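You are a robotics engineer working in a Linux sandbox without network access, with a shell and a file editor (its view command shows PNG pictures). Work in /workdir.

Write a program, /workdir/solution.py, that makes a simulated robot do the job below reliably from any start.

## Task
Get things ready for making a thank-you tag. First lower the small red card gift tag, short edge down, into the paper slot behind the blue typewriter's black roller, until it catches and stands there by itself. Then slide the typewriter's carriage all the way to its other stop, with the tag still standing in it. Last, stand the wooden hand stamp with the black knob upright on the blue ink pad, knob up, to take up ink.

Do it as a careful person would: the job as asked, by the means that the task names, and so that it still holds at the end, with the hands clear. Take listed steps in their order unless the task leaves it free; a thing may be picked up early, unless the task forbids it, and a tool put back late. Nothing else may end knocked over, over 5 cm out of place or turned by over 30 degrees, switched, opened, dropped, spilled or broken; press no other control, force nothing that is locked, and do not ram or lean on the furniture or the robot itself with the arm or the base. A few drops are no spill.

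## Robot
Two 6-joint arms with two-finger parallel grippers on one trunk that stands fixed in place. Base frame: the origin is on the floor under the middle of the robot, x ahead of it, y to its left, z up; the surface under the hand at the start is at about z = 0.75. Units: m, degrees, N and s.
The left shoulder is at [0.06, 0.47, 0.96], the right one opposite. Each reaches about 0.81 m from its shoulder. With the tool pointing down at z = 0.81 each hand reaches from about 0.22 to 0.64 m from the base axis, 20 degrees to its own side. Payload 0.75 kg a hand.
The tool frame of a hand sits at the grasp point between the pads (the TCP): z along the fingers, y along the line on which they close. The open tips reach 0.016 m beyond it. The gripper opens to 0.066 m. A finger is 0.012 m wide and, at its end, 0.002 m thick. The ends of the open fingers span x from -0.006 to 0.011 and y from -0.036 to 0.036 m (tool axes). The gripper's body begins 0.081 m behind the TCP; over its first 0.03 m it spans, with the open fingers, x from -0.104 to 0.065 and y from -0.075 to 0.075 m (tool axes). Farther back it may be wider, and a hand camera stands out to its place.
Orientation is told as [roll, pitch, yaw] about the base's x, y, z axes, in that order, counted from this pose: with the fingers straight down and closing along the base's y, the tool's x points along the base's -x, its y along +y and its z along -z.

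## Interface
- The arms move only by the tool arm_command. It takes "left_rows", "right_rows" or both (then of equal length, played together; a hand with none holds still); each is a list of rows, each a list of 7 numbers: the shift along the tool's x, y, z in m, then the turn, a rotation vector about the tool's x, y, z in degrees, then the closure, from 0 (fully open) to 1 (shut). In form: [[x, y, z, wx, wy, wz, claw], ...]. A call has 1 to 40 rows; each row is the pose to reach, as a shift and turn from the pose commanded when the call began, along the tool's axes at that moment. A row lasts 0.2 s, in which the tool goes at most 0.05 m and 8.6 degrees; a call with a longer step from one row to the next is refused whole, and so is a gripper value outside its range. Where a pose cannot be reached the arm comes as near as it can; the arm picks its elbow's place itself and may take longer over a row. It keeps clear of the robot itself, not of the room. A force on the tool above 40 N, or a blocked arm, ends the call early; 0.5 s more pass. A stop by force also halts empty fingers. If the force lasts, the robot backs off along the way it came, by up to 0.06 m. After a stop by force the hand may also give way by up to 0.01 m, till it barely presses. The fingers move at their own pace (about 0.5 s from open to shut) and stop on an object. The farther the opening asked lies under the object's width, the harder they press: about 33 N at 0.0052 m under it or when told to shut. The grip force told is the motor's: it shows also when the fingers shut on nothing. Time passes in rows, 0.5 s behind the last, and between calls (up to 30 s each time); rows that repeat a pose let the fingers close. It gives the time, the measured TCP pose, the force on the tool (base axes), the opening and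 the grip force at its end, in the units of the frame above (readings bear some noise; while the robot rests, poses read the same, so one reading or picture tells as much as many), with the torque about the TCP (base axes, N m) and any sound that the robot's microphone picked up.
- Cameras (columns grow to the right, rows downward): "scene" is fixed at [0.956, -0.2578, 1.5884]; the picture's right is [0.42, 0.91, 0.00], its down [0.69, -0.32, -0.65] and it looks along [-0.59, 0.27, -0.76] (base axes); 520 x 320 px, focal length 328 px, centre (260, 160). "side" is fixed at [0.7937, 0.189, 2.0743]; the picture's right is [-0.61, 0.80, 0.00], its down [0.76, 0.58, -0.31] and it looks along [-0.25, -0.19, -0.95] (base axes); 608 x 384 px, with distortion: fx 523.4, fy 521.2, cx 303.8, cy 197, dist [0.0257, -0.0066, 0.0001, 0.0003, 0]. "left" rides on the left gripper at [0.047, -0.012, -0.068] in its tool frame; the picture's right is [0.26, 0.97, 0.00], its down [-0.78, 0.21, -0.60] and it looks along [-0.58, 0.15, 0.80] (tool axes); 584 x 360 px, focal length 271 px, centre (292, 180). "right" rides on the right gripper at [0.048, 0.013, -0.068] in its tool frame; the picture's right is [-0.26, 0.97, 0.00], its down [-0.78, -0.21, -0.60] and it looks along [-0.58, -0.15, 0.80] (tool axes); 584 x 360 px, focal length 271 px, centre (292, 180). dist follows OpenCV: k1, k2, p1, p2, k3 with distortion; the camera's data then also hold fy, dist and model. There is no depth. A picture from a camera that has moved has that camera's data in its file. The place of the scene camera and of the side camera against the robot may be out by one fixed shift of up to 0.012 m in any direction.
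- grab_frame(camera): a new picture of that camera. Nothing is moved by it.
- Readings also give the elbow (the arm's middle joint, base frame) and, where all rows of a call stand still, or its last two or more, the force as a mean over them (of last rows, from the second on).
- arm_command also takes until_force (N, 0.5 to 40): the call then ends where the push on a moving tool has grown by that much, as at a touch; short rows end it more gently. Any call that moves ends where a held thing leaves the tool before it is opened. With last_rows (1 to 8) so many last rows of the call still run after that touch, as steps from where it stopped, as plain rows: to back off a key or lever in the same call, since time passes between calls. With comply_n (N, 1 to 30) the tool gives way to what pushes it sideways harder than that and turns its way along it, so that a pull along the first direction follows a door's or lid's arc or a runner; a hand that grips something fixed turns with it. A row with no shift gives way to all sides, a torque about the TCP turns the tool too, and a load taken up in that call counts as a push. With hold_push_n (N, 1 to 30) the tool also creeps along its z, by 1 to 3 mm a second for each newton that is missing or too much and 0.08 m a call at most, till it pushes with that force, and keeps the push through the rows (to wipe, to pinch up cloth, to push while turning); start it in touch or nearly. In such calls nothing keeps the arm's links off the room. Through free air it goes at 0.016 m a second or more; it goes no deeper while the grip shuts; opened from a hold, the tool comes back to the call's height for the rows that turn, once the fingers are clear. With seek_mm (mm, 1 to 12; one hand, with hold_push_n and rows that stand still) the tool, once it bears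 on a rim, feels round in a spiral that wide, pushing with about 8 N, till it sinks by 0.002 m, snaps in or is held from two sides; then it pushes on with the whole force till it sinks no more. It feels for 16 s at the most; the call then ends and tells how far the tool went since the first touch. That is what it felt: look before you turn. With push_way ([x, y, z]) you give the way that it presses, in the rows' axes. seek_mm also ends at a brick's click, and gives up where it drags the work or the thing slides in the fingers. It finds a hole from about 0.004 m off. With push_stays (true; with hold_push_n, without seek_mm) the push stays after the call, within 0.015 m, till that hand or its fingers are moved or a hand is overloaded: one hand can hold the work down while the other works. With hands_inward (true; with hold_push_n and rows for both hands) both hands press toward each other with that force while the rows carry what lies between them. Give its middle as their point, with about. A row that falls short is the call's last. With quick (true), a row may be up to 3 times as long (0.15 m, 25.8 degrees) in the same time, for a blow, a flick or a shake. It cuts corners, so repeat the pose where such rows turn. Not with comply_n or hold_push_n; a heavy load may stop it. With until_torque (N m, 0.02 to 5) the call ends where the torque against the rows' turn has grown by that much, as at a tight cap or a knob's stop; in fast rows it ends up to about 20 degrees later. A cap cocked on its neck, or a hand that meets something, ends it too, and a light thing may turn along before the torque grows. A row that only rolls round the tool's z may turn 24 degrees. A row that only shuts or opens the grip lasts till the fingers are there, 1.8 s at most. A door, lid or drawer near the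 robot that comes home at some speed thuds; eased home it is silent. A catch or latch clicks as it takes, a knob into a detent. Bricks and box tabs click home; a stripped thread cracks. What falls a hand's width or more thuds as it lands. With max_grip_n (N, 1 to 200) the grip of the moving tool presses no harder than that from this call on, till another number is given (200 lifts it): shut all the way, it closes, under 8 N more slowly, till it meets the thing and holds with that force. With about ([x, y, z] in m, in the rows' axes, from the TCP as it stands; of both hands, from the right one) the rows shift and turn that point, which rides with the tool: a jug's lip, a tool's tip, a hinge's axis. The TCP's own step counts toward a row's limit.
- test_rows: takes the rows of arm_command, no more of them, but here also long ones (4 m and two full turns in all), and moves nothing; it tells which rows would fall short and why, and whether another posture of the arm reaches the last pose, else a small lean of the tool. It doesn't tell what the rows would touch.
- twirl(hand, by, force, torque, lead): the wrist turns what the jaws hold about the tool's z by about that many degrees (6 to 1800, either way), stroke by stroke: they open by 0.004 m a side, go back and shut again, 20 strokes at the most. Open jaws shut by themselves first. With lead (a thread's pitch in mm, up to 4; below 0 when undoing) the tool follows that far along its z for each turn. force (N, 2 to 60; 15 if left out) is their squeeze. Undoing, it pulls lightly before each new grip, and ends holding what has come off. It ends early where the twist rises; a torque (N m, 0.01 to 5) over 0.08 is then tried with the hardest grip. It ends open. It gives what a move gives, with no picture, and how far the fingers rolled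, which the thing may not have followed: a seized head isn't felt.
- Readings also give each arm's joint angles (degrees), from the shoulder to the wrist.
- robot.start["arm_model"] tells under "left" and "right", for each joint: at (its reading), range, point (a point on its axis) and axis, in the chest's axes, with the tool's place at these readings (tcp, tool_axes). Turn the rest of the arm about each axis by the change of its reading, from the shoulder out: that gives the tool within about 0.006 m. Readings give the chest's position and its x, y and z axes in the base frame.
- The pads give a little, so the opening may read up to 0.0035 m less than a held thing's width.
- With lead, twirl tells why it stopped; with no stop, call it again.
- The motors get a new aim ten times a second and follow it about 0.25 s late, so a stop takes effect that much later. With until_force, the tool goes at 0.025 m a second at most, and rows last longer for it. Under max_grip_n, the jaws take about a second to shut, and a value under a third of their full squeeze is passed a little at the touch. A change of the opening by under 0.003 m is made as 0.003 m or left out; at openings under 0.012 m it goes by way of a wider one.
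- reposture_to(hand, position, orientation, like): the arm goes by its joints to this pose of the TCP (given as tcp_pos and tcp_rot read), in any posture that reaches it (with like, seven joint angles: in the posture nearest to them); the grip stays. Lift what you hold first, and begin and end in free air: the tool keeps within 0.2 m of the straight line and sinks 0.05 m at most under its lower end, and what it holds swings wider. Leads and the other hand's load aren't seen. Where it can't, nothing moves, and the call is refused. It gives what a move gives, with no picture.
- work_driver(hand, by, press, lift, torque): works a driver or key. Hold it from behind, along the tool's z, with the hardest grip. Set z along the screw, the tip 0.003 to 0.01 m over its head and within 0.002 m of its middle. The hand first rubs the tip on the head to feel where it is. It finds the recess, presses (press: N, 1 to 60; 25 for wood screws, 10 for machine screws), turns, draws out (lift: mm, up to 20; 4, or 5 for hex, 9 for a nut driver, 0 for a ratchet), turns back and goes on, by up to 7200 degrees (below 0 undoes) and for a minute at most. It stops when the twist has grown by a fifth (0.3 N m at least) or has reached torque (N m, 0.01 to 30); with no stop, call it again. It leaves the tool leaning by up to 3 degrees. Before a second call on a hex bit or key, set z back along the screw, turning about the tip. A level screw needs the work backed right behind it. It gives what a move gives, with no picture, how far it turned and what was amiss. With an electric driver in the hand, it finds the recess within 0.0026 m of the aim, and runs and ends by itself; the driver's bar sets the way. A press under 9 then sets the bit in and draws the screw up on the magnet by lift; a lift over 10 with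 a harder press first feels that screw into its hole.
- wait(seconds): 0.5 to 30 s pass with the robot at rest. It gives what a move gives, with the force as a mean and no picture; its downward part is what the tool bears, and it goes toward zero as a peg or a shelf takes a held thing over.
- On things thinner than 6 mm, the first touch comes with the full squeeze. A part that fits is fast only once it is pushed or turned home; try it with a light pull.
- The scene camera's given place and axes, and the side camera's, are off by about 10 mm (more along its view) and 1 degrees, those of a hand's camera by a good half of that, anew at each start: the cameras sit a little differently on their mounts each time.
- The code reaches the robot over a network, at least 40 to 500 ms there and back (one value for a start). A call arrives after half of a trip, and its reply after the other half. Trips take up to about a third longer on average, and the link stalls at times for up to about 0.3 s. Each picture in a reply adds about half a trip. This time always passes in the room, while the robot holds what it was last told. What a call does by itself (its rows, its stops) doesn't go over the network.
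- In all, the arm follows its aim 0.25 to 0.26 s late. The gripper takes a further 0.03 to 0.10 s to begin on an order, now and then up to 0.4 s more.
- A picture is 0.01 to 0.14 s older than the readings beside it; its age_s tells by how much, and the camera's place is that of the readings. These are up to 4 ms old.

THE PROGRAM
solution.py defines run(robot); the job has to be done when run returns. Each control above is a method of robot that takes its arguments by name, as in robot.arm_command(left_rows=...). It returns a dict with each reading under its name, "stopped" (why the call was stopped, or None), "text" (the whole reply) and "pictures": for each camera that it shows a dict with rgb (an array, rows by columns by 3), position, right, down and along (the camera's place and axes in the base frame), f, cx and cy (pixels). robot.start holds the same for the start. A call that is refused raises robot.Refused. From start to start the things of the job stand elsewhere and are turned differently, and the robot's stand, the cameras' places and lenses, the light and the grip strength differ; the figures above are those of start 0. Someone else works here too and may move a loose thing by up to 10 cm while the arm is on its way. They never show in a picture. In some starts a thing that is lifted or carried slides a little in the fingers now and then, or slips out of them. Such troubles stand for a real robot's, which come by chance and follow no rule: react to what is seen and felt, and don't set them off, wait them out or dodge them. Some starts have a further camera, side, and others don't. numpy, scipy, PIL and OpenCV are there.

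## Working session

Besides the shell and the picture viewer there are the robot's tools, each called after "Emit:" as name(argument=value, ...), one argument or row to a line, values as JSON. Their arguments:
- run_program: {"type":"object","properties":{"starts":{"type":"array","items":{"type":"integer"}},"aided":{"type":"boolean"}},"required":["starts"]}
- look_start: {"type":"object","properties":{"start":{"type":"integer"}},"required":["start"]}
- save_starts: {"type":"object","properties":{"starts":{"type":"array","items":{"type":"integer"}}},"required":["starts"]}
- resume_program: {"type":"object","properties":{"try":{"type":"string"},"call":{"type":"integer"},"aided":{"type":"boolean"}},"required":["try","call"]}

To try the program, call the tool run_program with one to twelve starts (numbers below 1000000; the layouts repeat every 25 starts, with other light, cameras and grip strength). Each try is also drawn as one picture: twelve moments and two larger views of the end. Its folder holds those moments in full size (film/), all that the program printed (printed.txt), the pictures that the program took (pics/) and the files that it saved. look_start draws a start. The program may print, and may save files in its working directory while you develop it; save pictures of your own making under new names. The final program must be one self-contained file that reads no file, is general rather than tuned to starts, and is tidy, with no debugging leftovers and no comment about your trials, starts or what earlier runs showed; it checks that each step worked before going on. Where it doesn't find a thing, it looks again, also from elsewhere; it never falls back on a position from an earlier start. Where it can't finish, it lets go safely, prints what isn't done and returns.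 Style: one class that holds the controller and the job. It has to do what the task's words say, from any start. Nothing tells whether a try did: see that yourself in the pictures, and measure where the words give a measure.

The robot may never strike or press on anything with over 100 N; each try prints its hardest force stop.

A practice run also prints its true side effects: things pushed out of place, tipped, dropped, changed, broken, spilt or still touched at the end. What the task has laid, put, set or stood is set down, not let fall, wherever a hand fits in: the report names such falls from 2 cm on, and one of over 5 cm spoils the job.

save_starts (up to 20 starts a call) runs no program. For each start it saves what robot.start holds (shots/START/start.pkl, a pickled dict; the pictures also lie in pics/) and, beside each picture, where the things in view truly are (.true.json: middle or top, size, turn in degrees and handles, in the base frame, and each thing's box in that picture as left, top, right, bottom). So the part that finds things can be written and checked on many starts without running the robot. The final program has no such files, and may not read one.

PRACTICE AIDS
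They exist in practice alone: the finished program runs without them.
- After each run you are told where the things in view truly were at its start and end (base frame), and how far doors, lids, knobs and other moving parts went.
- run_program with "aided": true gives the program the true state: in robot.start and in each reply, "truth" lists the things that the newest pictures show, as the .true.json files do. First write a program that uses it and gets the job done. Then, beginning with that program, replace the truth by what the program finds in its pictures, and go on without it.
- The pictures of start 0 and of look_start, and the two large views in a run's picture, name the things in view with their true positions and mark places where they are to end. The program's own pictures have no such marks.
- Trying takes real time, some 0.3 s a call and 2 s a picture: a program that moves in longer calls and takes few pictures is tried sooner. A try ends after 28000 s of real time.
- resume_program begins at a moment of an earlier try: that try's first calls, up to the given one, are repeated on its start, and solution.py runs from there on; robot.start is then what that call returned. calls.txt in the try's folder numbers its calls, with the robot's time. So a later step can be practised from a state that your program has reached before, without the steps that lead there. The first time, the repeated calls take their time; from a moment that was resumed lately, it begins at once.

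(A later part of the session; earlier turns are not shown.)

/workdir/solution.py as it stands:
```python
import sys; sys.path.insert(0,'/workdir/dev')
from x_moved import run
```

```bash
cd /workdir && sed -n 520,930p src/sol.py
```

```text
            turn = Rotation.from_euler("xyz", reply[hand + "_tcp_rot"], degrees=True).as_matrix() @ TOOL_DOWN
            arm.read = pose(reply[hand + "_tcp_pos"], turn)
            arm.angles = solve(arm, arm.read, np.array(reply[hand + "_joint angles"])[JOINTS])[0]
            arm.width, arm.force = reply[hand + "_width"], np.array(reply[hand + "_wrist_force"])

    def reach(self, hand, goal, near):
        """The joint readings, near the given ones, at which the hand truly is at a pose, and whether it gets there."""
        offsets = self.error[self.bodies[hand + " arm"].slot]
        angles, reached = solve(self.arms[hand], goal @ inverse(self.on_parent(hand, self.error)), near + offsets)
        return angles - offsets, reached

    def posture(self, hand, goal, near=None):
        """Joint angles for a pose with room to spare at every joint, close to the given ones, or None."""
        arm = self.arms[hand]
        near = arm.angles if near is None else near
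        angles, reached = self.reach(hand, goal, np.r_[np.clip(near[:3], (-40, 0, 60), (60, 40, 130)), near[3:]])
        if not reached:
            angles, reached = self.reach(hand, goal, np.array([15.0, 20, 100, 0, 60, 0]))
        found = []
        for flip in (0, 1) if reached else ():
            option = angles * [1, 1, 1, 1, 1 - 2 * flip, 1] + [0, 0, 0, 180 * flip, 0, 180 * flip]
            option[[3, 5]] = (option[[3, 5]] + 180) % 360 - 180
            option, fine = self.reach(hand, goal, option)
            if fine and np.allclose(option, np.clip(option, *(arm.limits + JOINT_ROOM))):
                found.append(option)
        return min(found, key=lambda option: np.abs(option - near).sum() + abs(option[3]), default=None)

    def swing(self, hand, goal, angles=None):
        """Goes to a pose in free air by the joints, in shorter hops where the arm refuses a long one."""
        arm = self.arms[hand]
        angles = self.posture(hand, goal) if angles is None else angles
        if angles is None:
            raise Trouble(f"the {hand} hand cannot reach {goal[:3, 3].round(2)}")
        hops = [angles]
        while hops:
            tool = forward(arm, hops[-1])[0]
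            turn = Rotation.from_matrix(tool[:3, :3] @ TOOL_DOWN).as_euler("xyz", degrees=True)
            try:
                self.note(self.robot.reposture_to(hand=hand, position=tool[:3, 3].tolist(), orientation=turn.tolist(),
                                                  like=np.insert(hops[-1], 2, 0).tolist()))
            except self.robot.Refused as refusal:
                if np.abs(hops[-1] - arm.angles).max() < 12:
                    raise Trouble(f"the {hand} arm refused to move: {refusal}")
                hops.append(0.55 * arm.angles + 0.45 * hops[-1])
                continue
            arm.aim = hops.pop()
            if self.reply["stopped"]:
                arm.aim = arm.angles
                raise Trouble(f"the {hand} hand was stopped: {self.reply['stopped']}")

    def send(self, hand, aims, **options):
        """Commands these joint angles one after the other, as rows; tells whether they all ran."""
        arm = self.arms[hand]
        steps = []
        for last, aim in zip([arm.aim, *aims], aims):
            far, turn = gap(forward(arm, last)[0], forward(arm, aim)[0])
            steps.extend(np.linspace(last, aim, int(max(far / 0.04, turn / 7)) + 2)[1:])
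        for first in range(0, len(steps), 40):
            origin = inverse(forward(arm, arm.aim)[0])
            frames = [origin @ forward(arm, aim)[0] for aim in steps[first:first + 40]]
            rows = [np.r_[frame[:3, 3], np.degrees(turn_of(frame)), arm.claw].tolist() for frame in frames]
            self.note(self.robot.arm_command(**{hand + "_rows": rows}, **options))
            if self.reply["stopped"] or "out of reach" in self.reply["text"]:
                arm.aim = arm.angles
                return False
            arm.aim = steps[first + len(rows) - 1]
        _, points, axes = forward(arm, arm.angles)
        felt = JOINT_GIVE[0] * np.cross(axes[0], points[4] - points[0]) @ arm.force
        if abs(arm.angles[0] - arm.aim[0] - felt) > 1.3:  # under a high load the arm may give way unasked
            arm.aim = arm.angles - (felt, 0, 0, 0, 0, 0)
        return True

    def glide(self, hand, goal, pace=0.03, free=True):
        """Goes straight to a pose, leading each joint by the play that its friction causes; like send."""
        arm = self.arms[hand]
        origin = self.where(hand)
        far, turn = gap(origin, goal)
        angles = turned_at = arm.angles
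        lag, way, aims = arm.angles - arm.aim, np.zeros(6), []
        for share in np.linspace(0, 1, int(max(far, turn / 220) / pace) + 2)[1:]:
            angles, reached = self.reach(hand, between(origin, goal, share), angles)
            if not reached:
                raise Trouble(f"the {hand} hand cannot reach {goal[:3, 3].round(2)}")
            moves = np.abs(angles - turned_at) > 0.08
            way = np.where(moves, np.sign(angles - turned_at), way)
            turned_at = np.where(moves, angles, turned_at)
            lag = np.where(moves, np.where(way > 0, *arm.play), lag)
            aims.append(angles - lag)
        done = self.send(hand, aims)
        if done and free:
            learned = arm.play + 0.6 * np.array([way > 0, way < 0]) * (arm.angles - arm.aim - arm.play)
            arm.play = JOINT_PLAY + np.clip(learned - JOINT_PLAY, -PLAY_RANGE, PLAY_RANGE)
        return done

    def move(self, hand, goal, within=0.01, pace=0.03):
        """Goes straight to a pose in free air and corrects until it is within that distance."""
        for _ in range(5):
            if not self.glide(hand, goal, pace):
                raise Trouble(f"the {hand} hand was stopped: {self.reply['stopped'] or 'its way is out of reach'}")
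            far, turn = gap(self.where(hand), goal)
            if far + 0.001 * turn < within:
                return

    def haul(self, hand, goal, force, pace):
        """Draws what is held to a pose, leading each joint by its play and by what the force takes, then eases off."""
        arm = self.arms[hand]
        angles = self.reach(hand, goal, arm.angles)[0]
        tool, points, axes = forward(arm, angles)
        way = solve(arm, pose(0.006 * unit(force)) @ tool, angles)[0] - angles
        lead = JOINT_GIVE * (np.cross(axes, tool[:3, 3] - points) @ force) - np.where(way > 0, *arm.play)
        taut, aim = arm.angles + lead, angles + lead
        strokes = np.linspace(taut, aim, int(gap(arm.read, tool)[0] / pace) + 2)
        return self.send(hand, [*np.linspace(arm.aim, taut, 4)[1:], *strokes, aim, aim, aim - way])

    def relax(self, hand):
        """Takes the strain out of an arm that holds on to something."""
        arm = self.arms[hand]
        self.send(hand, list(np.linspace(arm.aim, arm.angles - arm.play.mean(axis=0), 4)[1:]))

    def withdraw(self, hand):
        """Takes a hand out by the way it came in, and up to where it and its load clear everything."""
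        arm = self.arms[hand]
        way_in, arm.way_in = arm.way_in, None
        if way_in is not None:
            self.move(hand, way_in, pace=0.015)
        rise = SAFE_HEIGHT + 0.04 * (self.bodies["tag"].parent == hand) - self.where(hand)[2, 3]
        if rise > 0.015:
            self.move(hand, pose((0, 0, rise)) @ self.where(hand))

    def park(self, hand):
        self.withdraw(hand)
        self.swing(hand, aiming((0.38, 0.42 if hand == "left" else -0.42, SAFE_HEIGHT), heading(0, 0), (0, 1, 0)))

    def grip(self, hand, width, **options):
        arm = self.arms[hand]
        arm.claw = float(np.clip(1 - width / FULL_OPENING, 0, 1))
        self.send(hand, [arm.aim] * 4, **options)

    # ------------------------------------------------------------ knowing where things are
    # Each body has a pose in its parent's frame, and one Kalman filter holds the errors of all these poses
    # (mm and degrees). An arm's errors are the offsets of its six joint readings.

    def on_parent(self, name, error):
        body = self.bodies[name]
        error = error[body.slot]
        if name.endswith(" arm"):
            arm = self.arms[name.split()[0]]
            return forward(arm, arm.angles + error)[0]
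        return pose(error[:3] / 1000) @ body.anchor @ pose(turn=np.radians(error[3:]))

    def where(self, name):
        """The pose of a body in the base frame."""
        parent, own = self.bodies[name].parent, self.on_parent(name, self.error)
        return self.where(parent) @ own if parent else own

    def place(self, name, anchor, doubt, parent=None):
        """Sets a body's pose anew; doubt is in mm along the parent's axes and degrees about its own."""
        body = self.bodies[name]
        body.anchor, body.parent = anchor, parent
        self.error[body.slot] = self.spread[body.slot] = self.spread[:, body.slot] = 0
        self.loosen(name, doubt)

    def loosen(self, name, doubt):
        slot = self.bodies[name].slot
        self.spread[slot, slot] += np.diag(np.square(doubt))

    def doubt_arm(self, hand):
        """Forgets what has been learnt about an arm's errors."""
        self.place(hand + " arm", None, JOINT_DOUBT)
        self.place(hand, pose(FINGER_MIDDLE), (1, 1, 2, 0.4, 0.6, 0.3), hand + " arm")

    def known(self, name):
        return self.bodies[name].anchor is not None

    def beliefs(self):
        return self.error.copy(), self.spread.copy(), {name: copy(body) for name, body in self.bodies.items()}

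    def believe(self, beliefs):
        self.error, self.spread = beliefs[0].copy(), beliefs[1].copy()
        self.bodies = {name: copy(body) for name, body in beliefs[2].items()}

    def picture(self, camera):
        """A new view; the hands' errors have drifted with their postures since the last one."""
        for hand, arm in self.arms.items():
            drift = np.sqrt(min(np.linalg.norm(arm.angles - arm.seen_at) / 100, 1) + 0.03)
            self.loosen(hand, drift * np.array([1.3, 1.3, 1.3, 0.3, 0.3, 0.3]))
            self.bodies[hand].model, arm.seen_at = gripper_model(max(arm.width, 0)), arm.angles
        view = make_view(self.robot.grab_frame(camera=camera)["pictures"][camera])
        view.eye = camera + " eye"
        return view

    def seen_from(self, view, name):
        return inverse(self.where(view.eye)) @ self.where(name)

    def outline_of(self, view, name, points=400):
        """The outline that a body should show, with about so many points at most."""
        scene = [(body.model, self.seen_from(view, other)) for other, body in self.bodies.items()
                 if body.model is not None and self.known(other)]
        return outline(view, self.bodies[name].model, self.seen_from(view, name), scene, points)

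    def slopes(self, view, name, points):
        """Pixels of a body's points, and how they change with each error."""
        eye, placed = inverse(self.where(view.eye)), apply(self.where(name), points)
        pixels = project(view, apply(eye, placed))
        slopes = np.zeros(pixels.shape + self.error.shape)
        for link, sign in ((name, 1), (view.eye, -1)):
            while link:
                body, undone = self.bodies[link], inverse(self.where(link))
                parent = self.where(body.parent) if body.parent else np.eye(4)
                for k in range(body.slot.start, body.slot.stop):
                    nudged = self.on_parent(link, self.error + 0.001 * (np.arange(len(self.error)) == k))
                    moved = project(view, apply(eye @ parent @ nudged @ undone, placed))
                    slopes[..., k] += sign * (moved - pixels) / 0.001
                link = body.parent
        return pixels, slopes

    def correct(self, view, name, points, targets, normals, softness, prior):
        """Moves the errors so that points come to their targets along the normals; gives the spread that is left."""
        for _ in range(2):
            pixels, slopes = self.slopes(view, name, points)
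            slopes = np.einsum("nak,na->nk", slopes, normals)
            miss = ((targets - pixels) * normals).sum(axis=1)
            weights = min(1, 60 / len(miss)) / (1 + (miss / softness) ** 2) / EDGE_NOISE ** 2
            spread = np.linalg.solve(np.eye(len(prior)) + self.spread @ (slopes.T * weights) @ slopes, self.spread)
            self.error = prior + spread @ (slopes.T * weights) @ (miss + slopes @ (self.error - prior))
        return (spread + spread.T) / 2

    def align(self, view, name):
        """Shifts and turns a body's outline onto the picture, as far as it is in doubt."""
        line = self.outline_of(view, name, 150)
        if len(line.points) < 8:
            return
        slopes = self.slopes(view, name, line.points)[1].mean(axis=0)
        radius = np.clip(3 * np.sqrt(np.linalg.eigvalsh(slopes @ self.spread @ slopes.T)[-1]), 4, 80)
        centre, options = line.pixels.mean(axis=0), []
        for roll in np.radians([0, -3, 3, -6, 6] if radius > 12 else [0]):
            pixels = (line.pixels - centre) @ cv2.Rodrigues(np.array([0, 0, roll]))[0][:2, :2] + centre
            shift, score = best_shift(view, line, pixels, radius)
            options.append((score, pixels + shift))
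        targets = max(options, key=lambda option: option[0])[1]
        self.correct(view, name, line.points, targets, line.out, 100, self.error)

    def settle(self, view, name, prior):
        """Draws a body's outline onto the nearest borders. Gives the share of it that shows, and the new spread."""
        share, spread = 0, self.spread
        for reach in (9, 6, 4, 3, 3):
            line = self.outline_of(view, name)
            offsets, clear = find_edges(view, line, reach)
            good = clear > 0.27
            if good.sum() < 10:
                return 0, spread
            share = line.weight @ (good & (np.abs(offsets) < line.slack))
            targets = line.pixels + offsets[:, None] * line.out
            spread = self.correct(view, name, line.points[good], targets[good], line.out[good], reach / 4, prior)
        return share, spread

    def fit(self, view, name, needed=0.0, tries=8, discount=0.0):
        """Fits a body to a view. Gives the share of its outline that shows; if too little does, 0 and no change."""
        prior, needed = self.error, max(needed, NEEDED[name] - max(discount, self.leniency))
        best = (0, prior, self.spread)
        for attempt in range(tries):
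            if attempt:
                self.error = self.dice.multivariate_normal(prior, 2 * self.spread, check_valid="ignore")
            self.align(view, name)
            share, spread = self.settle(view, name, prior)
            if share > max(best[0], needed):
                best = (share, self.error, spread)
            if best[0] > 0.89 - 0.015 * attempt:
                break
        share, self.error, self.spread = best
        return share

    def refit(self, view, name, doubt):
        """Fits a body that has hardly shifted or, failing that, has shifted by about the doubt given; like fit."""
        before = self.beliefs()
        best, after = 0, before
        for scale in (0.15, 1):
            self.believe(before)
            self.loosen(name, scale * np.array(doubt))
            share = self.fit(view, name, best + 0.05, 4)
            if share:
                best, after = share, self.beliefs()
            if best > 0.88:
                break
        self.believe(after)
        return best

    def over_pad(self, frame):
        return self.known("pad") and (np.abs((inverse(self.where("pad")) @ frame)[:2, 3]) < (0.052, 0.04)).all()

    def guesses(self, view, name, height):
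        """Poses at this height in which a thing might stand in a view, each with a score."""
        clues, middle, period, _ = CLUES[name]
        eye, model = self.where(view.eye), self.bodies[name].model
        scene = [(self.bodies[hand].model, self.seen_from(view, hand)) for hand in HANDS]
        for x, y in patches(view, eye, [(colour, height + z, radius) for colour, z, radius in clues]):
            if name == "stamp" and self.over_pad(upright(x, y, 0, 0)) != (height > 0):
                continue
            for yaw in np.radians(np.arange(0, period, 15)):
                frame = upright(x, y, height, yaw) @ pose([-middle, 0, 0])
                seen = inverse(eye) @ frame
                line = outline(view, model, seen, scene + [(model, seen)], 120)
                if len(line.points) >= 12:
                    radius = np.clip(0.7 * clues[0][2] * view.f / seen[2, 3], 4, 50)
                    shift, score = best_shift(view, line, line.pixels, radius)
                    ends = rays_at(view, line.pixels.mean(axis=0) + [[0, 0], shift]) @ eye[:3, :3].T
                    slide = np.diff(ends * (TABLE_TOP + height + clues[0][1] - eye[2, 3]) / ends[:, 2:], axis=0)[0]
                    yield score, pose(slide) @ frame

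    def find(self, view, name, needed):
        """Searches a whole view for a thing. Gives its share like fit."""
        guesses = [guess for height in CLUES[name][3] for guess in self.guesses(view, name, height)]
        best, before = 0, self.beliefs()
        after = before
        for _, frame in sorted(guesses, key=lambda guess: -guess[0])[:4]:
            self.believe(before)
            self.place(name, frame, (10, 10, 2, 0.3, 0.3, 8))
            prior, spread = self.error, self.spread
            share = self.fit(view, name, needed, 2)
            if share > best:
                self.spread = spread
                self.loosen(name, (300, 300, 0, 0, 0, 90))  # the guess itself is no evidence
                self.spread = self.settle(view, name, prior)[1]
                best, after = share, self.beliefs()
        self.believe(after)
        return best

    def spot(self, view, name):
        """Finds a loose thing in a view, near where it was or anywhere else; tells whether it showed."""
        before = self.beliefs()
        near = self.known(name) and self.refit(view, name, (12, 12, 0, 0, 0, 8))
        if near < NEEDED[name] + 0.2:
            after = self.beliefs()
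            self.believe(before)
            if self.find(view, name, max(NEEDED[name], near) + 0.08):
                return True
            self.believe(after)
        return near > 0

    def see_typewriter(self, view, search=False, discount=0.0):
        """Fits the typewriter and its carriage to a view; tells whether the typewriter showed."""
        seen = self.known("typewriter") and self.fit(view, "typewriter", discount=discount)
        if search and seen < 0.85 and self.find(view, "typewriter", seen + 0.05):
            seen = True
            if not self.known("carriage"):
                self.place("carriage", pose(), (0.5, 0, 0.7, 0, 0, 0), "typewriter")
            self.loosen("carriage", (0, 3, 0, 0, 0, 0))
        if seen and not self.fit(view, "carriage", discount=discount) and search:
            self.refit(view, "carriage", (0, 30, 0, 0, 0, 0))
        return seen > 0

    def watch_typewriter(self, hand, discount=0.0):
        """A hand's view of the typewriter, which has to be where it was; if need be, one from higher up."""
        for again in (False, True):
            if again:
                self.move(hand, pose((0, 0, 0.03)) @ self.where(hand))
            view = self.picture(hand)
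            if self.see_typewriter(view, discount=discount):
                return view
        raise Trouble("the typewriter does not show where it was")

    def look_round(self):
        """Looks for everything that is loose with the fixed cameras; tells whether the typewriter showed."""
        seen = False
        for camera in self.fixed_cameras:
            view = self.picture(camera)
            seen |= self.see_typewriter(view, True)
            for name in ("tag", "pad", "stamp"):
                if self.bodies[name].parent is None:
                    self.spot(view, name)
        return seen

    def overlook(self, hand, x, y):
        """A pose at a safe height from which the hand's camera sees a place on the table, clear of the fingers."""
        out = np.array([x, y]) - self.arms[hand].points[0, :2]
        azimuth = np.degrees(np.arctan2(out[1], out[0]))
        tilt = np.clip(100 * (np.linalg.norm(out) - 0.45), -15, 25)
        tool = aiming((0, 0, SAFE_HEIGHT), heading(azimuth, tilt), heading(azimuth + 90, 90))
        eye = self.bodies[hand + " eye"].anchor[:3, 3]
        seen = apply(tool, eye + 0.33 * unit([-0.38, -5 * eye[1], 1]))
        return pose((x - seen[0], y - seen[1], 0)) @ tool

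    def seek(self, hand, name):
        """Looks for a loose thing with a hand's camera: first where it was last seen, then from other places."""
        places = [self.where(name)[:2, 3]] if self.known(name) else []
        for x, y in places + LOOKOUTS[hand]:
            if self.posture(hand, self.overlook(hand, x, y)) is not None:
                self.swing(hand, self.overlook(hand, x, y))
                view = self.picture(hand)
                self.see_typewriter(view)
                if self.spot(view, name):
                    return
        raise Trouble(f"the {name} is nowhere to be seen")

    def sight_typewriter(self, hand):
        """Looks at the typewriter from two postures, which also tells how far the arm's joint readings are off."""
        side, sightings = 1 if hand == "left" else -1, 0
        for x, y, azimuth, tilt in ((-0.15, 0.07, 180, 10), (-0.1, 0.2, -90, 20), (-0.18, 0.12, 180, 0),
                                    (-0.05, 0.17, -130, 25), (-0.2, 0.03, 180, 15)):
            frame = self.where("typewriter") if self.known("typewriter") else upright(0.5, -0.05, 0, 0)
            closing = (0, 1, 0) if azimuth == 180 else heading(side * azimuth + 90, 90)
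            goal = frame @ aiming((x, side * y, SAFE_HEIGHT - TABLE_TOP), heading(side * azimuth, tilt), closing)
            if sightings < 2 and self.posture(hand, goal) is not None:
                self.swing(hand, goal)
                sightings += self.see_typewriter(self.picture(hand), True)
        self.park(hand)
        if not sightings:
            raise Trouble("the typewriter is nowhere to be seen")

    def survey(self):
        """Learns where each hand's camera sits from the fingers that it shows, and finds the things."""
```

```bash
cd /workdir && sed -n 930,1345p src/sol.py
```

```text
        """Learns where each hand's camera sits from the fingers that it shows, and finds the things."""
        for hand, side in zip(HANDS, (1, -1)):
            self.withdraw(hand)
            for x, y in ((0.39, 0.44), (0.45, 0.38), (0.42, 0.52)):
                self.swing(hand, aiming((x, side * y + 0.04, SAFE_HEIGHT), heading(180, 15), (0, 1, 0)))
                view = self.picture(hand)
                self.bodies[hand].model = gripper_model(self.arms[hand].width, DARK)
                if self.fit(view, hand, tries=20):
                    break
            else:
                raise Trouble(f"the {hand} camera does not show the fingers")
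        self.look_round()
        for hand in HANDS:
            self.sight_typewriter(hand)

    # ------------------------------------------------------------ holding things

    def lane(self, tool):
        """The way out from a grasp: a little up, back along the fingers, then straight up."""
        back = pose((0, 0, 0.012)) @ tool @ pose((0, 0, -0.08))
        return [tool, back, pose((0, 0, SAFE_HEIGHT - back[2, 3])) @ back]

    def in_hand(self, name):
        return self.bodies[name].parent == CARRIER[name]

    def take_up(self, name, held, doubt):
        """Shuts the fingers on a thing, which from now on goes with the hand."""
        self.grip(CARRIER[name], 0)
        self.bodies[name].home = self.where(name)
        self.place(name, held, doubt, CARRIER[name])

    def check_hold(self, name, view=None):
        """Measures how a thing sits in the fingers, and forgets where it is if it has left them."""
        hand = CARRIER[name]
        view = view or self.picture(hand)
        seen = any(self.refit(view, name, scale * SLIDES[name]) for scale in (1, 2.5))
        if not (seen if name == "tag" else self.arms[hand].width > 0.008):
            self.place(name, None, np.zeros(6))
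            raise Trouble(f"the {name} is not in the fingers")

    def carrying(self, name, goal):
        """The hand's pose at which what it holds is at this goal."""
        return goal @ inverse(self.where(name)) @ self.where(CARRIER[name])

    def set_down(self, name, goal):
        """Lowers a thing the last bit to where it rests, lets go of it and draws back."""
        hand = CARRIER[name]
        self.glide(hand, pose((0, 0, -0.003)) @ self.carrying(name, goal), 0.004, False)
        self.relax(hand)
        self.place(name, goal, (3, 3, 1, 1, 1, 3))
        self.grip(hand, KNOB_OPENING)
        self.arms[hand].way_in = self.lane(self.where(hand))[1]
        self.move(hand, self.arms[hand].way_in, pace=0.015)

    def put_back(self, name):
        """Takes what a hand holds back to where it came from."""
        hand, home = CARRIER[name], self.bodies[name].home
        self.withdraw(hand)
        low, back, top = self.lane(self.carrying(name, home))
        self.swing(hand, top)
        self.move(hand, back)
        self.move(hand, pose((0, 0, 0.012)) @ low, 0.003, 0.015)
        self.set_down(name, home)
        self.withdraw(hand)

    # ------------------------------------------------------------ the tag

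    def tag_in_slot(self, height):
        """The tag's pose with its foot at this height. It comes in a little from the side, toward the slot's middle."""
        aside = 0.005 + 0.4 * (height - SLOT_FLOOR)
        return self.where("carriage") @ pose((SLOT_MOUTH, -aside, height + TAG_HALF), (0, np.pi / 2, 0))

    def tag_foot(self):
        """The middle of the tag's lower edge in the carriage's frame, and how far the tag leans (degrees)."""
        tag = inverse(self.where("carriage")) @ self.where("tag")
        return apply(tag, (TAG_HALF, 0, 0)), np.degrees(np.arccos(np.clip(-tag[2, 0], -1, 1)))

    def take_tag(self):
        """Takes the tag by a corner that overhangs its pot."""
        self.seek("right", "tag")
        if self.where("tag")[2, 3] < TABLE_TOP + POT_HEIGHT / 2:
            raise Trouble("the tag lies flat on the table")
        corner = (-0.041, -0.02, 0)
        for lean in (30, 35, 40, 45, 50):
            held = inverse(aiming(corner, heading(lean, 90), (0, 0, 1)))
            angles = self.posture("right", self.tag_in_slot(SLOT_LIP + 0.03) @ inverse(held))
            if angles is not None and angles[2] > 48:
                break

        def goal(back, up):
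            grasp = aiming(corner, heading(lean, 80), (0, 0, 1))
            return pose((0, 0, up)) @ self.where("tag") @ grasp @ pose((0, 0, -back))

        self.swing("right", goal(0.08, 0.13))
        self.grip("right", 0.032)
        self.arms["right"].way_in = goal(0.08, 0.03)
        for back, up in ((0.08, 0.03), (0.04, 0.004), (0, 0.004)):
            self.move("right", goal(back, up), 0.003 if back else 0.002, 0.03 if back else 0.015)
            seen = self.spot(self.picture("right"), "tag")
            if not seen or gap(self.where("right"), goal(back, up))[0] > 0.006 + 0.4 * back:
                raise Trouble("the tag is not where it was")
        self.take_up("tag", held, (3, 0.5, 3, 1.5, 1.5, 3))
        self.arms["right"].way_in = None
        self.move("right", pose((0, 0, 0.05)) @ self.where("right"), pace=0.015)
        self.check_hold("tag")
        self.withdraw("right")

    def lower_to(self, height):
        """Brings the tag's foot to a height over or in the slot. Gives where both hands' cameras then see the foot."""
        moved = self.glide("right", self.carrying("tag", self.tag_in_slot(height)), 0.008, height > SLOT_LIP)
        self.refit(self.watch_typewriter("left"), "tag", SLIDES["tag"])
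        view = self.picture("right")
        self.see_typewriter(view)
        self.check_hold("tag", view)
        foot, lean = self.tag_foot()
        astray = abs(foot[0]) > 0.005 or foot[2] > max(height, SLOT_FLOOR + 0.006) + 0.006 or lean > 8
        if not moved or astray and height < SLOT_LIP:
            raise Trouble("the tag does not go straight into the slot")
        return foot

    def lower_tag(self):
        """Lowers the tag in stages to the slot's floor and lets go of it, while the other hand's camera watches."""
        self.swing("left", self.where("carriage") @ aiming((-0.06, 0.2, 0.22), heading(-80, 28), (1, 0.17, 0)))
        self.watch_typewriter("left")
        self.swing("right", pose((0, -0.03, 0)) @ self.carrying("tag", self.tag_in_slot(SLOT_LIP + 0.08)))
        self.check_hold("tag")
        for above in (0.04, 0.02):
            self.lower_to(SLOT_LIP + above)
        if all(abs(self.lower_to(SLOT_LIP + 0.008)[0] - SLOT_MOUTH) > near for near in (0.002, 0.002, 0.0025, 0.004)):
            raise Trouble("the tag does not line up with the slot")
        for depth in (0.005, 0.02):
            self.lower_to(SLOT_LIP - depth)
        if all(self.lower_to(SLOT_FLOOR - 0.001)[2] > SLOT_FLOOR + near for near in (0.002, 0.003, 0.005)):
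            raise Trouble("the tag does not reach the slot's floor")
        self.place("tag", inverse(self.where("carriage")) @ self.where("tag"), (2, 2, 1, 2, 5, 2), "carriage")
        self.grip("right", 0.03)
        self.arms["right"].way_in = self.where("right") @ pose((0, 0, -0.06))
        self.withdraw("right")
        self.park("left")

    def inspect(self):
        """Looks at the carriage from above, and makes sure that the tag stands in it."""
        self.swing("right", self.where("carriage") @ aiming((-0.11, -0.13, 0.26), heading(50, 5), heading(140, 90)))
        view = self.watch_typewriter("right")
        self.refit(view, "carriage", (0, 15, 0, 0, 0, 0))
        seen = any(self.refit(view, "tag", (2, along, 2, 2, 8, 8)) for along in (8, 30))
        middle = (inverse(self.where("carriage")) @ self.where("tag"))[:3, 3] - (0, 0, SLOT_FLOOR + TAG_HALF)
        if not seen or (np.abs(middle) > (0.012, 0.06, 0.01)).any() or self.tag_foot()[1] > 20:
            raise Trouble("the tag does not stand in the slot")

    def insert_tag(self):
        if self.bodies["tag"].parent is None:
            self.take_tag()
        if self.in_hand("tag"):
            self.lower_tag()
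        self.inspect()

    # ------------------------------------------------------------ the carriage

    def travel(self):
        return (inverse(self.where("typewriter")) @ self.where("carriage"))[1, 3]

    def take_roller(self):
        """Shuts the right hand on the roller's right knob, with the fingertips next to the carriage's end plate."""
        def knob(back, up):
            fingers = heading(81, 43)
            grasp = aiming(np.add(ROLLER_END, (0, -back, up)), fingers, np.cross(fingers, (0, 1, 0)))
            return self.where("carriage") @ grasp

        self.swing("right", knob(0.04, 0.15))
        self.grip("right", 0.045)
        self.watch_typewriter("right")
        self.move("right", knob(0.015, 0.04), 0.004)
        self.watch_typewriter("right", 0.2)  # from so near, much of the outline lies in shade
        self.arms["right"].way_in = knob(0.02, 0.05)
        self.move("right", knob(0, 0), 0.003, 0.015)
        self.grip("right", 0, max_grip_n=20)

    def push_carriage(self):
        """Pushes the carriage along until it goes no farther or the hand leaves the line of its rail, and lets go."""
        arm, start, along = self.arms["right"], self.where("right"), self.where("typewriter")[:3, 1]
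        first = travel = self.travel()
        lag, stalls, astray = 0, 0, arm.width < 0.018
        while not astray and stalls < np.clip(1000 * (TRAVEL - travel) + 2, 1, 5):
            aim = travel + lag + np.clip(TRAVEL + 0.002 - travel, 0.003, 0.024)
            goal = pose((aim - first) * along) @ start
            moved = self.haul("right", goal, CARRIAGE_PUSH * along, 0.003 + 0.002 * stalls)
            shift = (self.where("right") - start)[:3, 3]
            last, travel = travel, first + shift @ along
            astray = np.linalg.norm(np.cross(shift, along)) > 0.006 or travel > TRAVEL + 0.012 or arm.width < 0.018
            stalls = stalls + 1 if travel - last < (0.0007 if moved else 0.0015) else 0
            lag = np.clip(aim - travel, 0, 0.012)
        self.relax("right")
        self.grip("right", 0.035, max_grip_n=200)
        doubt = 15 if astray else 3
        self.place("carriage", pose((0, min(travel, TRAVEL), 0)), (0.5, doubt, 0.7, 0, 0, 0), "typewriter")
        self.loosen("typewriter", (doubt, doubt, 0, 0, 0, doubt / 5))
        arm.way_in = pose((0, -0.02, 0.05)) @ self.where("right")
        self.withdraw("right")
        if astray:
            raise Trouble("the hand has left the line of the carriage")
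        self.watch_typewriter("right")

    def slide_carriage(self):
        if self.travel() < TRAVEL - 0.003:
            self.take_roller()
            self.push_carriage()
        self.inspect()
        if self.travel() < TRAVEL - 0.003:
            raise Trouble("the carriage is short of its stop")
        self.park("right")

    # ------------------------------------------------------------ the stamp

    def crowding(self, tool, held, travel):
        """The cost of how near a grasp's lane comes to the robot and the typewriter, its carriage so far along."""
        low, back, top = self.lane(tool)
        distance, undone, room = room_by_typewriter(travel), inverse(self.where("typewriter")), np.inf
        for step in (low, between(low, back, 0.3), between(low, back, 0.65), back, between(back, top, 0.3)):
            hand, stamp = apply(step, hand_skin()), apply(step @ held, stamp_skin())
            room = min(room, distance(apply(undone, hand)), distance(apply(undone, stamp)) + 0.006,
                       (hand[:, ::2] - PLATFORM_EDGE).max(axis=1).min())
            if room < 0.002:
                return np.inf
        return 3000 * max(0, 0.025 - room) + 10000 * max(0, 0.012 - room)

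    def strain(self, tool):
        """The cost of how awkward a grasp's lane is for the left arm, and the joint angles at the lane's top."""
        arm, angles = self.arms["left"], self.posture("left", tool)
        headroom = apply(tool, hand_skin())[:, 2].min() - TABLE_TOP
        if angles is None or headroom < 0.008:
            return np.inf, arm.angles
        cost = 0
        for step in self.lane(tool):
            last, (angles, reached) = angles, self.reach("left", step, angles)
            spare = min(((angles - arm.limits - JOINT_ROOM) * [[1], [-1]]).min(), angles[4] * np.sign(last[4]) - 18)
            if not reached or spare < -7:
                return np.inf, arm.angles
            cost = max(cost, 4 * max(0, 3 - spare) + max(0, 35 - abs(angles[4])) + max(0, 55 - angles[2])
                       + 0.1 * abs(angles[3]))
        repeats = sum(np.abs(angles - tried).max() < 25 for tried in self.lanes_tried)
        return cost + 8000 * max(0, 0.02 - headroom) + 25 * repeats, angles

    def stamp_on_pad(self, turn, spot=(0, 0)):
        return self.where("pad") @ pose((*spot, PAD_HEIGHT), (0, 0, turn))

    def settings(self, held):
        """For each turn on the pad of the stamp, held like this: the cost of each spot, and the joint angles."""
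        costs, postures = np.full((len(TURNS), len(PAD_SPOTS)), np.inf), []
        for row, turn in zip(costs, TURNS):
            strain, angles = self.strain(self.stamp_on_pad(turn) @ inverse(held))
            if strain < np.inf:
                row[:] = [strain + self.crowding(self.stamp_on_pad(turn, spot) @ inverse(held), held, TRAVEL)
                          for spot in PAD_SPOTS]
            postures.append(angles)
        return costs, np.array(postures)

    def plan_grasp(self, travel):
        """The best grasp on the stamp's knob, the way to the pad included: its cost, pose and joint angles."""
        best = (np.inf, None, None)
        for tilt in KNOB_TILTS:
            if best[0] < abs(tilt) + 15:
                break
            first = aiming((0, 0, KNOB_HEIGHT), heading(0, tilt), (0, 1, 0))
            costs, postures = self.settings(inverse(first))
            for k, turn in enumerate(TURNS if costs.min() + abs(tilt) < best[0] else ()):
                grasp = pose(turn=(0, 0, turn)) @ first
                tool = self.where("stamp") @ grasp
                strain, angles = self.strain(tool)
                onward = costs + np.roll(overhang_costs(), k, axis=0) + swing_cost(postures, angles)[:, None]
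                cost = (abs(tilt) + strain + self.crowding(tool, inverse(grasp), travel) + onward.min()
                        + swing_cost(self.arms["left"].angles, angles))
                if cost < best[0]:
                    best = (cost, grasp, angles)
        return best

    def plan_setting(self):
        """The best pose on the pad for the stamp as it is held, and the joint angles atop its lane."""
        held = inverse(self.where("left")) @ self.where("stamp")
        costs, postures = self.settings(held)
        costs += overhang_costs() + swing_cost(postures, self.arms["left"].angles)[:, None]
        if costs.min() == np.inf:
            self.put_back("stamp")
            raise Trouble("there is no clear way to the pad with the stamp held like this")
        turn, spot = np.unravel_index(costs.argmin(), costs.shape)
        standing = self.stamp_on_pad(TURNS[turn], PAD_SPOTS[spot])
        angles = self.reach("left", self.lane(standing @ inverse(held))[2], postures[turn])[0]
        return inverse(self.where("pad")) @ standing, angles

    def check_unmoved(self, view, name, planned):
        """Makes sure that a thing is near enough to where it was; the fixed cameras help where the view hides it."""
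        hidden = len(self.outline_of(view, name).points) <= 60
        missing = not hidden and not self.spot(view, name)
        for camera in self.fixed_cameras if hidden else ():
            self.spot(self.picture(camera), name)
        far, turn = gap(planned, self.where(name))
        if missing or far > 0.02 or turn > 20:
            raise Trouble(f"the {name} is not where it was")

    def enter_lane(self, angles):
        """Swings the left hand to the top of a lane; should it lead to a setback, the next plan prefers another."""
        self.lanes_tried.append(angles)
        self.swing("left", None, angles)

    def take_stamp(self):
        """Takes the stamp by its knob and lifts it."""
        _, grasp, angles = self.plan_grasp(TRAVEL if self.travel() > TRAVEL / 2 else 0)
        if grasp is None:
            raise Trouble("there is no clear way to take the stamp to the pad")
        planned = self.where("stamp")
        self.enter_lane(angles)
        self.grip("left", KNOB_OPENING)
        self.arms["left"].way_in = self.lane(planned @ grasp)[1]
        for back in (0.09, 0.04, 0):
            goal = self.where("stamp") @ grasp @ pose((0, 0, -back))
            self.move("left", goal, 0.003 + 0.05 * back, 0.015 + 0.2 * back)
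            self.check_unmoved(self.picture("left"), "stamp", planned)
        self.take_up("stamp", inverse(grasp), (3, 1, 3, 2, 5, 5))
        self.move("left", pose((0, 0, 0.012)) @ self.where("left"), pace=0.01)
        self.withdraw("left")
        self.check_hold("stamp")
        self.lanes_tried.pop()

    def set_stamp(self):
        """Stands the stamp on the pad and lets go of it."""
        standing, angles = self.plan_setting()
        planned = self.where("pad")
        self.enter_lane(angles)
        self.check_hold("stamp")
        self.arms["left"].way_in = self.lane(self.carrying("stamp", planned @ standing))[1]
        for back in (0.08, 0.04, 0):
            goal = pose((0, 0, 0.012)) @ self.carrying("stamp", self.where("pad") @ standing) @ pose((0, 0, -back))
            self.move("left", goal, 0.004, 0.015 + 0.2 * back)
            view = self.picture("left")
            self.check_hold("stamp", view)
            self.check_unmoved(view, "pad", planned)
        self.set_down("stamp", self.where("pad") @ standing)
        self.withdraw("left")

    def inked(self):
        """Looks at the pad and the stamp; tells whether the stamp stands upright on the felt."""
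        self.seek("left", "pad")
        self.seek("left", "stamp")
        stamp = inverse(self.where("pad")) @ self.where("stamp")
        return stamp[2, 2] > 0.99 and (np.abs(stamp[:3, 3] - (0, 0, PAD_HEIGHT)) < (0.03, 0.022, 0.005)).all()

    def take_stamp_early(self):
        """Picks the stamp up at once if the carriage is going to be in the way of that."""
        if not self.in_hand("stamp") and not self.inked() and self.plan_grasp(TRAVEL)[0] > self.plan_grasp(0)[0] + 15:
            self.take_stamp()

    def ink_stamp(self):
        if not self.in_hand("stamp") and not self.inked():
            self.take_stamp()
        if self.in_hand("stamp"):
            self.set_stamp()
            if not self.inked():
                raise Trouble("the stamp does not stand upright on the pad")
        self.park("left")

    # ------------------------------------------------------------ the whole job

    def regroup(self, afresh):
        """Takes both hands out of the way and finds out how things stand; afresh, also how far the arms are off."""
        for name, hand in CARRIER.items():
            self.withdraw(hand)
            with suppress(Trouble):
                if self.in_hand(name):
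                    self.check_hold(name)
        for hand in HANDS:
            self.park(hand)
        if not self.look_round() or afresh:
            for name, hand in CARRIER.items():
                if not self.in_hand(name):
                    self.doubt_arm(hand)
                    self.sight_typewriter(hand)

    def persist(self, step):
        """Does a step; after a setback it regroups and begins the step anew, a few times."""
        for attempt in range(1, TRIES + 1):
            try:
                self.leniency = 0.04 * max(0, attempt - 2)
                if attempt > 1:
                    self.regroup(attempt > 2)
                return step()
            except (Trouble, self.robot.Refused) as trouble:
                print(f"Setback: {trouble}.")
        raise Trouble("too many setbacks")

    def let_go(self):
        """Puts back what the hands hold and takes them out of the way, as far as that can be done."""
        for name, hand in CARRIER.items():
            with suppress(Trouble, self.robot.Refused):
                if self.in_hand(name):
                    self.put_back(name)
                self.park(hand)

    def run(self):
        parts = [("standing the tag in the slot", [self.survey, self.insert_tag]),
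                 ("sliding the carriage to its other stop", [self.take_stamp_early, self.slide_carriage]),
                 ("standing the stamp on the ink pad", [self.ink_stamp]),
                 ("making sure that the tag and the carriage have stayed", [self.slide_carriage])]
        try:
            while parts:
                for step in parts[0][1]:
                    self.persist(step)
                del parts[0]
        except Trouble:
            self.let_go()
        print("Not done: " + "; ".join(label for label, _ in parts) + "." if parts else "The job is done.")


def run(robot):
    TagJob(robot).run()
```

```bash
cd /workdir && cp dev/wrap_dbg.py solution.py && cat solution.py && cat dev/res.py
```

```text
import sys; sys.path.insert(0,'/workdir/dev')
from dbg import run
import sys,pickle; sys.path.insert(0,'/workdir/dev')
from dbg import *
def resumed(robot,run,pic,cls=Dbg):
    d=pickle.load(open(f'/workdir/runs/{run}/views.pkl','rb')); now=robot.start
    class P:
        start=d['start']; Refused=robot.Refused
        def __getattr__(s,k): return getattr(robot,k)
    j=cls(P()); models={n:b.model for n,b in j.bodies.items()}
    j.believe(d['views'][pic-1]['beliefs'])
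    for k,m in models.items():
        if m is not None: j.bodies[k].model=m
    j.note(now)
    for h,a in j.arms.items():
        a.aim=a.seen_at=a.angles; a.claw=1.0 if a.width<0.028 else float(np.clip(1-a.width/0.066,0,1))
    return j
def finish(j):
    j.flush(); j.L.close(); pickle.dump(dict(views=j.views,start=dict(j.robot.start)),open('views.pkl','wb'))
```

Emit:
run_program(
  starts=[85,86,87,88,89,90,91,92,93,94,95,96],
)

```text
start 85: the program ran to its end; ended at 272 s after 134 calls; force stops 1, the hardest at 40 N; side effects: none; picture: runs/060_start85/film.png
truly, at the start (base frame, m): gift tag middle [0.53, -0.33, 0.819], turned -90.0 degrees; typewriter paper slot top [0.486, -0.05, 0.833], turned -90.0 degrees; typewriter carriage middle [0.469, -0.048, 0.846], slid to 0.0 (shut 0.0, open 0.09); thanks stamp middle [0.288, 0.222, 0.784], turned 63.0 degrees; blue ink pad middle [0.551, 0.187, 0.757], turned -136.0 degrees; digit 9 key middle [0.328, -0.117, 0.819], slid to -0.0 (shut 0.0, open 0.009); digit 8 key middle [0.328, -0.095, 0.819], slid to -0.0 (shut 0.0, open 0.009); digit 0 key middle [0.328, -0.14, 0.819], slid to -0.0 (shut 0.0, open 0.009); digit 7 key middle [0.328, -0.072, 0.819], slid to -0.0 (shut 0.0, open 0.009); digit 6 key middle [0.328, -0.05, 0.819], slid to -0.0 (shut 0.0, open 0.009); letter i key middle [0.307, -0.106, 0.81], slid to -0.0 (shut 0.0, open 0.009); letter o key middle [0.307, -0.129, 0.81], slid to -0.0 (shut 0.0, open 0.009); letter u key middle [0.307, -0.084, 0.81], slid to -0.0 (shut 0.0, open 0.009); digit 5 key middle [0.328, -0.027, 0.819], slid to -0.0 (shut 0.0, open 0.009); letter p key middle [0.307, -0.151, 0.81], slid to -0.0 (shut 0.0, open 0.009); letter y key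 middle [0.307, -0.061, 0.81], slid to -0.0 (shut 0.0, open 0.009)
truly, at the end (base frame, m): gift tag middle [0.489, 0.036, 0.883], turned -90.0 degrees; typewriter paper slot top [0.486, 0.04, 0.833], turned -90.0 degrees; typewriter carriage middle [0.469, 0.042, 0.846], slid to 0.09 (shut 0.0, open 0.09); thanks stamp middle [0.563, 0.195, 0.799], turned 89.0 degrees; blue ink pad middle [0.552, 0.187, 0.757], turned -136.0 degrees; gum arabic pot middle [0.53, -0.33, 0.784], turned -90.0 degrees; letter p key middle [0.307, -0.151, 0.81], slid to -0.0 (shut 0.0, open 0.009); digit 0 key middle [0.328, -0.14, 0.819], slid to -0.0 (shut 0.0, open 0.009); letter o key middle [0.307, -0.129, 0.81], slid to -0.0 (shut 0.0, open 0.009); digit 9 key middle [0.328, -0.117, 0.819], slid to -0.0 (shut 0.0, open 0.009); letter l key middle [0.286, -0.14, 0.801], slid to -0.0 (shut 0.0, open 0.009); letter i key middle [0.307, -0.106, 0.81], slid to -0.0 (shut 0.0, open 0.009); letter k key middle [0.286, -0.117, 0.801], slid to -0.0 (shut 0.0, open 0.009); digit 8 key middle [0.328, -0.095, 0.819], slid to -0.0 (shut 0.0, open 0.009); letter j key middle [0.286, -0.095, 0.801], slid to -0.0 (shut 0.0, open 0.009); letter u key middle [0.307, -0.084, 0.81], slid to -0.0 (shut 0.0, open 0.009)
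truly, parts that move: typewriter carriage slides from 0 (shut) to 90 (open) mm: 0 at the start, 0 to 90 on the way, 90 at the end; digit 9 key slides from 0 (shut) to 9 (open) mm: -0 at the start, -0 to -0 on the way, -0 at the end; digit 8 key slides from 0 (shut) to 9 (open) mm: -0 at the start, -0 to -0 on the way, -0 at the end; digit 0 key slides from 0 (shut) to 9 (open) mm: -0 at the start, -0 to -0 on the way, -0 at the end; digit 7 key slides from 0 (shut) to 9 (open) mm: -0 at the start, -0 to -0 on the way, -0 at the end; digit 6 key slides from 0 (shut) to 9 (open) mm: -0 at the start, -0 to -0 on the way, -0 at the end; letter i key slides from 0 (shut) to 9 (open) mm: -0 at the start, -0 to -0 on the way, -0 at the end; letter o key slides from 0 (shut) to 9 (open) mm: -0 at the start, -0 to -0 on the way, -0 at the end
The job is done.

start 86: the program ran to its end; ended at 212 s after 131 calls; force stops 0; side effects: none; picture: runs/060_start86/film.png
truly, at the start (base frame, m): gift tag middle [0.53, -0.33, 0.819], turned -90.0 degrees; typewriter paper slot top [0.486, -0.05, 0.833], turned -90.0 degrees; typewriter carriage middle [0.469, -0.048, 0.846], slid to 0.0 (shut 0.0, open 0.09); thanks stamp middle [0.403, 0.376, 0.784], turned 6.0 degrees; blue ink pad middle [0.543, 0.247, 0.757], turned 165.0 degrees; digit 7 key middle [0.328, -0.072, 0.819], slid to -0.0 (shut 0.0, open 0.009); digit 6 key middle [0.328, -0.05, 0.819], slid to -0.0 (shut 0.0, open 0.009); digit 8 key middle [0.328, -0.095, 0.819], slid to -0.0 (shut 0.0, open 0.009); digit 5 key middle [0.328, -0.027, 0.819], slid to -0.0 (shut 0.0, open 0.009); digit 9 key middle [0.328, -0.117, 0.819], slid to -0.0 (shut 0.0, open 0.009); digit 4 key middle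 [0.328, -0.005, 0.819], slid to -0.0 (shut 0.0, open 0.009); digit 0 key middle [0.328, -0.14, 0.819], slid to -0.0 (shut 0.0, open 0.009); letter y key middle [0.307, -0.061, 0.81], slid to -0.0 (shut 0.0, open 0.009); letter u key middle [0.307, -0.084, 0.81], slid to -0.0 (shut 0.0, open 0.009); letter i key middle [0.307, -0.106, 0.81], slid to -0.0 (shut 0.0, open 0.009); digit 3 key middle [0.328, 0.018, 0.819], slid to -0.0 (shut 0.0, open 0.009)
truly, at the end (base frame, m): gift tag middle [0.483, 0.035, 0.883], turned -90.0 degrees; typewriter paper slot top [0.486, 0.04, 0.833], turned -90.0 degrees; typewriter carriage middle [0.469, 0.042, 0.846], slid to 0.09 (shut 0.0, open 0.09); thanks stamp middle [0.544, 0.249, 0.799], turned -15.0 degrees; blue ink pad middle [0.543, 0.247, 0.757], turned 165.0 degrees; gum arabic pot middle [0.53, -0.33, 0.784], turned -90.0 degrees; letter p key middle [0.307, -0.151, 0.81], slid to -0.0 (shut 0.0, open 0.009); digit 0 key middle [0.328, -0.14, 0.819], slid to -0.0 (shut 0.0, open 0.009); letter o key middle [0.307, -0.129, 0.81], slid to -0.0 (shut 0.0, open 0.009); letter l key middle [0.286, -0.14, 0.801], slid to -0.0 (shut 0.0, open 0.009); digit 9 key middle [0.328, -0.117, 0.819], slid to -0.0 (shut 0.0, open 0.009); letter k key middle [0.286, -0.117, 0.801], slid to -0.0 (shut 0.0, open 0.009); letter i key middle [0.307, -0.106, 0.81], slid to -0.0 (shut 0.0, open 0.009); digit 8 key middle [0.328, -0.095, 0.819], slid to -0.0 (shut 0.0, open 0.009); letter j key middle [0.286, -0.095, 0.801], slid to -0.0 (shut 0.0, open 0.009); letter m key middle [0.265, -0.106, 0.792], slid to -0.0 (shut 0.0, open 0.009)
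truly, parts that move: typewriter carriage slides from 0 (shut) to 90 (open) mm: 0 at the start, 0 to 90 on the way, 90 at the end; digit 7 key slides from 0 (shut) to 9 (open) mm: -0 at the start, -0 to -0 on the way, -0 at the end; digit 6 key slides from 0 (shut) to 9 (open) mm: -0 at the start, -0 to -0 on the way, -0 at the end; digit 8 key slides from 0 (shut) to 9 (open) mm: -0 at the start, -0 to -0 on the way, -0 at the end; digit 5 key slides from 0 (shut) to 9 (open) mm: -0 at the start, -0 to -0 on the way, -0 at the end; digit 9 key slides from 0 (shut) to 9 (open) mm: -0 at the start, -0 to -0 on the way, -0 at the end; digit 4 key slides from 0 (shut) to 9 (open) mm: -0 at the start, -0 to -0 on the way, -0 at the end; digit 0 key slides from 0 (shut) to 9 (open) mm: -0 at the start, -0 to -0 on the way, -0 at the end
The job is done.

start 87: the program ran to its end; ended at 218 s after 139 calls; force stops 0; side effects: none; picture: runs/060_start87/film.png
truly, at the start (base frame, m): gift tag middle [0.53, -0.33, 0.819], turned -90.0 degrees; typewriter paper slot top [0.486, -0.05, 0.833], turned -90.0 degrees; typewriter carriage middle [0.469, -0.048, 0.846], slid to 0.0 (shut 0.0, open 0.09); thanks stamp middle [0.23, 0.145, 0.784], turned 160.0 degrees; blue ink pad middle [0.586, 0.348, 0.757], turned -96.0 degrees; digit 1 key middle [0.328, 0.063, 0.819], slid to -0.0 (shut 0.0, open 0.009); digit 2 key middle [0.328, 0.04, 0.819], slid to -0.0 (shut 0.0, open 0.009); letter q key middle [0.307, 0.051, 0.81], slid to -0.0 (shut 0.0, open 0.009); digit 7 key middle [0.328, -0.072, 0.819], slid to -0.0 (shut 0.0, open 0.009); digit 6 key middle [0.328, -0.05, 0.819], slid to -0.0 (shut 0.0, open 0.009); digit 8 key middle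 [0.328, -0.095, 0.819], slid to -0.0 (shut 0.0, open 0.009); digit 3 key middle [0.328, 0.018, 0.819], slid to -0.0 (shut 0.0, open 0.009); digit 5 key middle [0.328, -0.027, 0.819], slid to -0.0 (shut 0.0, open 0.009); digit 9 key middle [0.328, -0.117, 0.819], slid to -0.0 (shut 0.0, open 0.009); letter w key middle [0.307, 0.029, 0.81], slid to -0.0 (shut 0.0, open 0.009); letter y key middle [0.307, -0.061, 0.81], slid to -0.0 (shut 0.0, open 0.009)
truly, at the end (base frame, m): gift tag middle [0.489, 0.034, 0.883], turned -90.0 degrees; typewriter paper slot top [0.486, 0.04, 0.833], turned -90.0 degrees; typewriter carriage middle [0.469, 0.042, 0.846], slid to 0.09 (shut 0.0, open 0.09); thanks stamp middle [0.588, 0.346, 0.799], turned -112.0 degrees; blue ink pad middle [0.586, 0.348, 0.757], turned -97.0 degrees; gum arabic pot middle [0.53, -0.33, 0.784], turned -90.0 degrees; letter p key middle [0.307, -0.151, 0.81], slid to -0.0 (shut 0.0, open 0.009); digit 0 key middle [0.328, -0.14, 0.819], slid to -0.0 (shut 0.0, open 0.009); letter o key middle [0.307, -0.129, 0.81], slid to -0.0 (shut 0.0, open 0.009); letter l key middle [0.286, -0.14, 0.801], slid to -0.0 (shut 0.0, open 0.009); digit 9 key middle [0.328, -0.117, 0.819], slid to -0.0 (shut 0.0, open 0.009); letter k key middle [0.286, -0.117, 0.801], slid to -0.0 (shut 0.0, open 0.009); letter i key middle [0.307, -0.106, 0.81], slid to -0.0 (shut 0.0, open 0.009); digit 8 key middle [0.328, -0.095, 0.819], slid to -0.0 (shut 0.0, open 0.009); letter j key middle [0.286, -0.095, 0.801], slid to -0.0 (shut 0.0, open 0.009); letter m key middle [0.265, -0.106, 0.792], slid to -0.0 (shut 0.0, open 0.009)
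truly, parts that move: typewriter carriage slides from 0 (shut) to 90 (open) mm: 0 at the start, 0 to 90 on the way, 90 at the end; digit 1 key slides from 0 (shut) to 9 (open) mm: -0 at the start, -0 to -0 on the way, -0 at the end; digit 2 key slides from 0 (shut) to 9 (open) mm: -0 at the start, -0 to -0 on the way, -0 at the end; letter q key slides from 0 (shut) to 9 (open) mm: -0 at the start, -0 to -0 on the way, -0 at the end; digit 7 key slides from 0 (shut) to 9 (open) mm: -0 at the start, -0 to -0 on the way, -0 at the end; digit 6 key slides from 0 (shut) to 9 (open) mm: -0 at the start, -0 to -0 on the way, -0 at the end; digit 8 key slides from 0 (shut) to 9 (open) mm: -0 at the start, -0 to -0 on the way, -0 at the end; digit 3 key slides from 0 (shut) to 9 (open) mm: -0 at the start, -0 to -0 on the way, -0 at the end
The job is done.

start 88: the program ran to its end; ended at 215 s after 131 calls; force stops 2, the hardest at 40 N; side effects: none; picture: runs/060_start88/film.png
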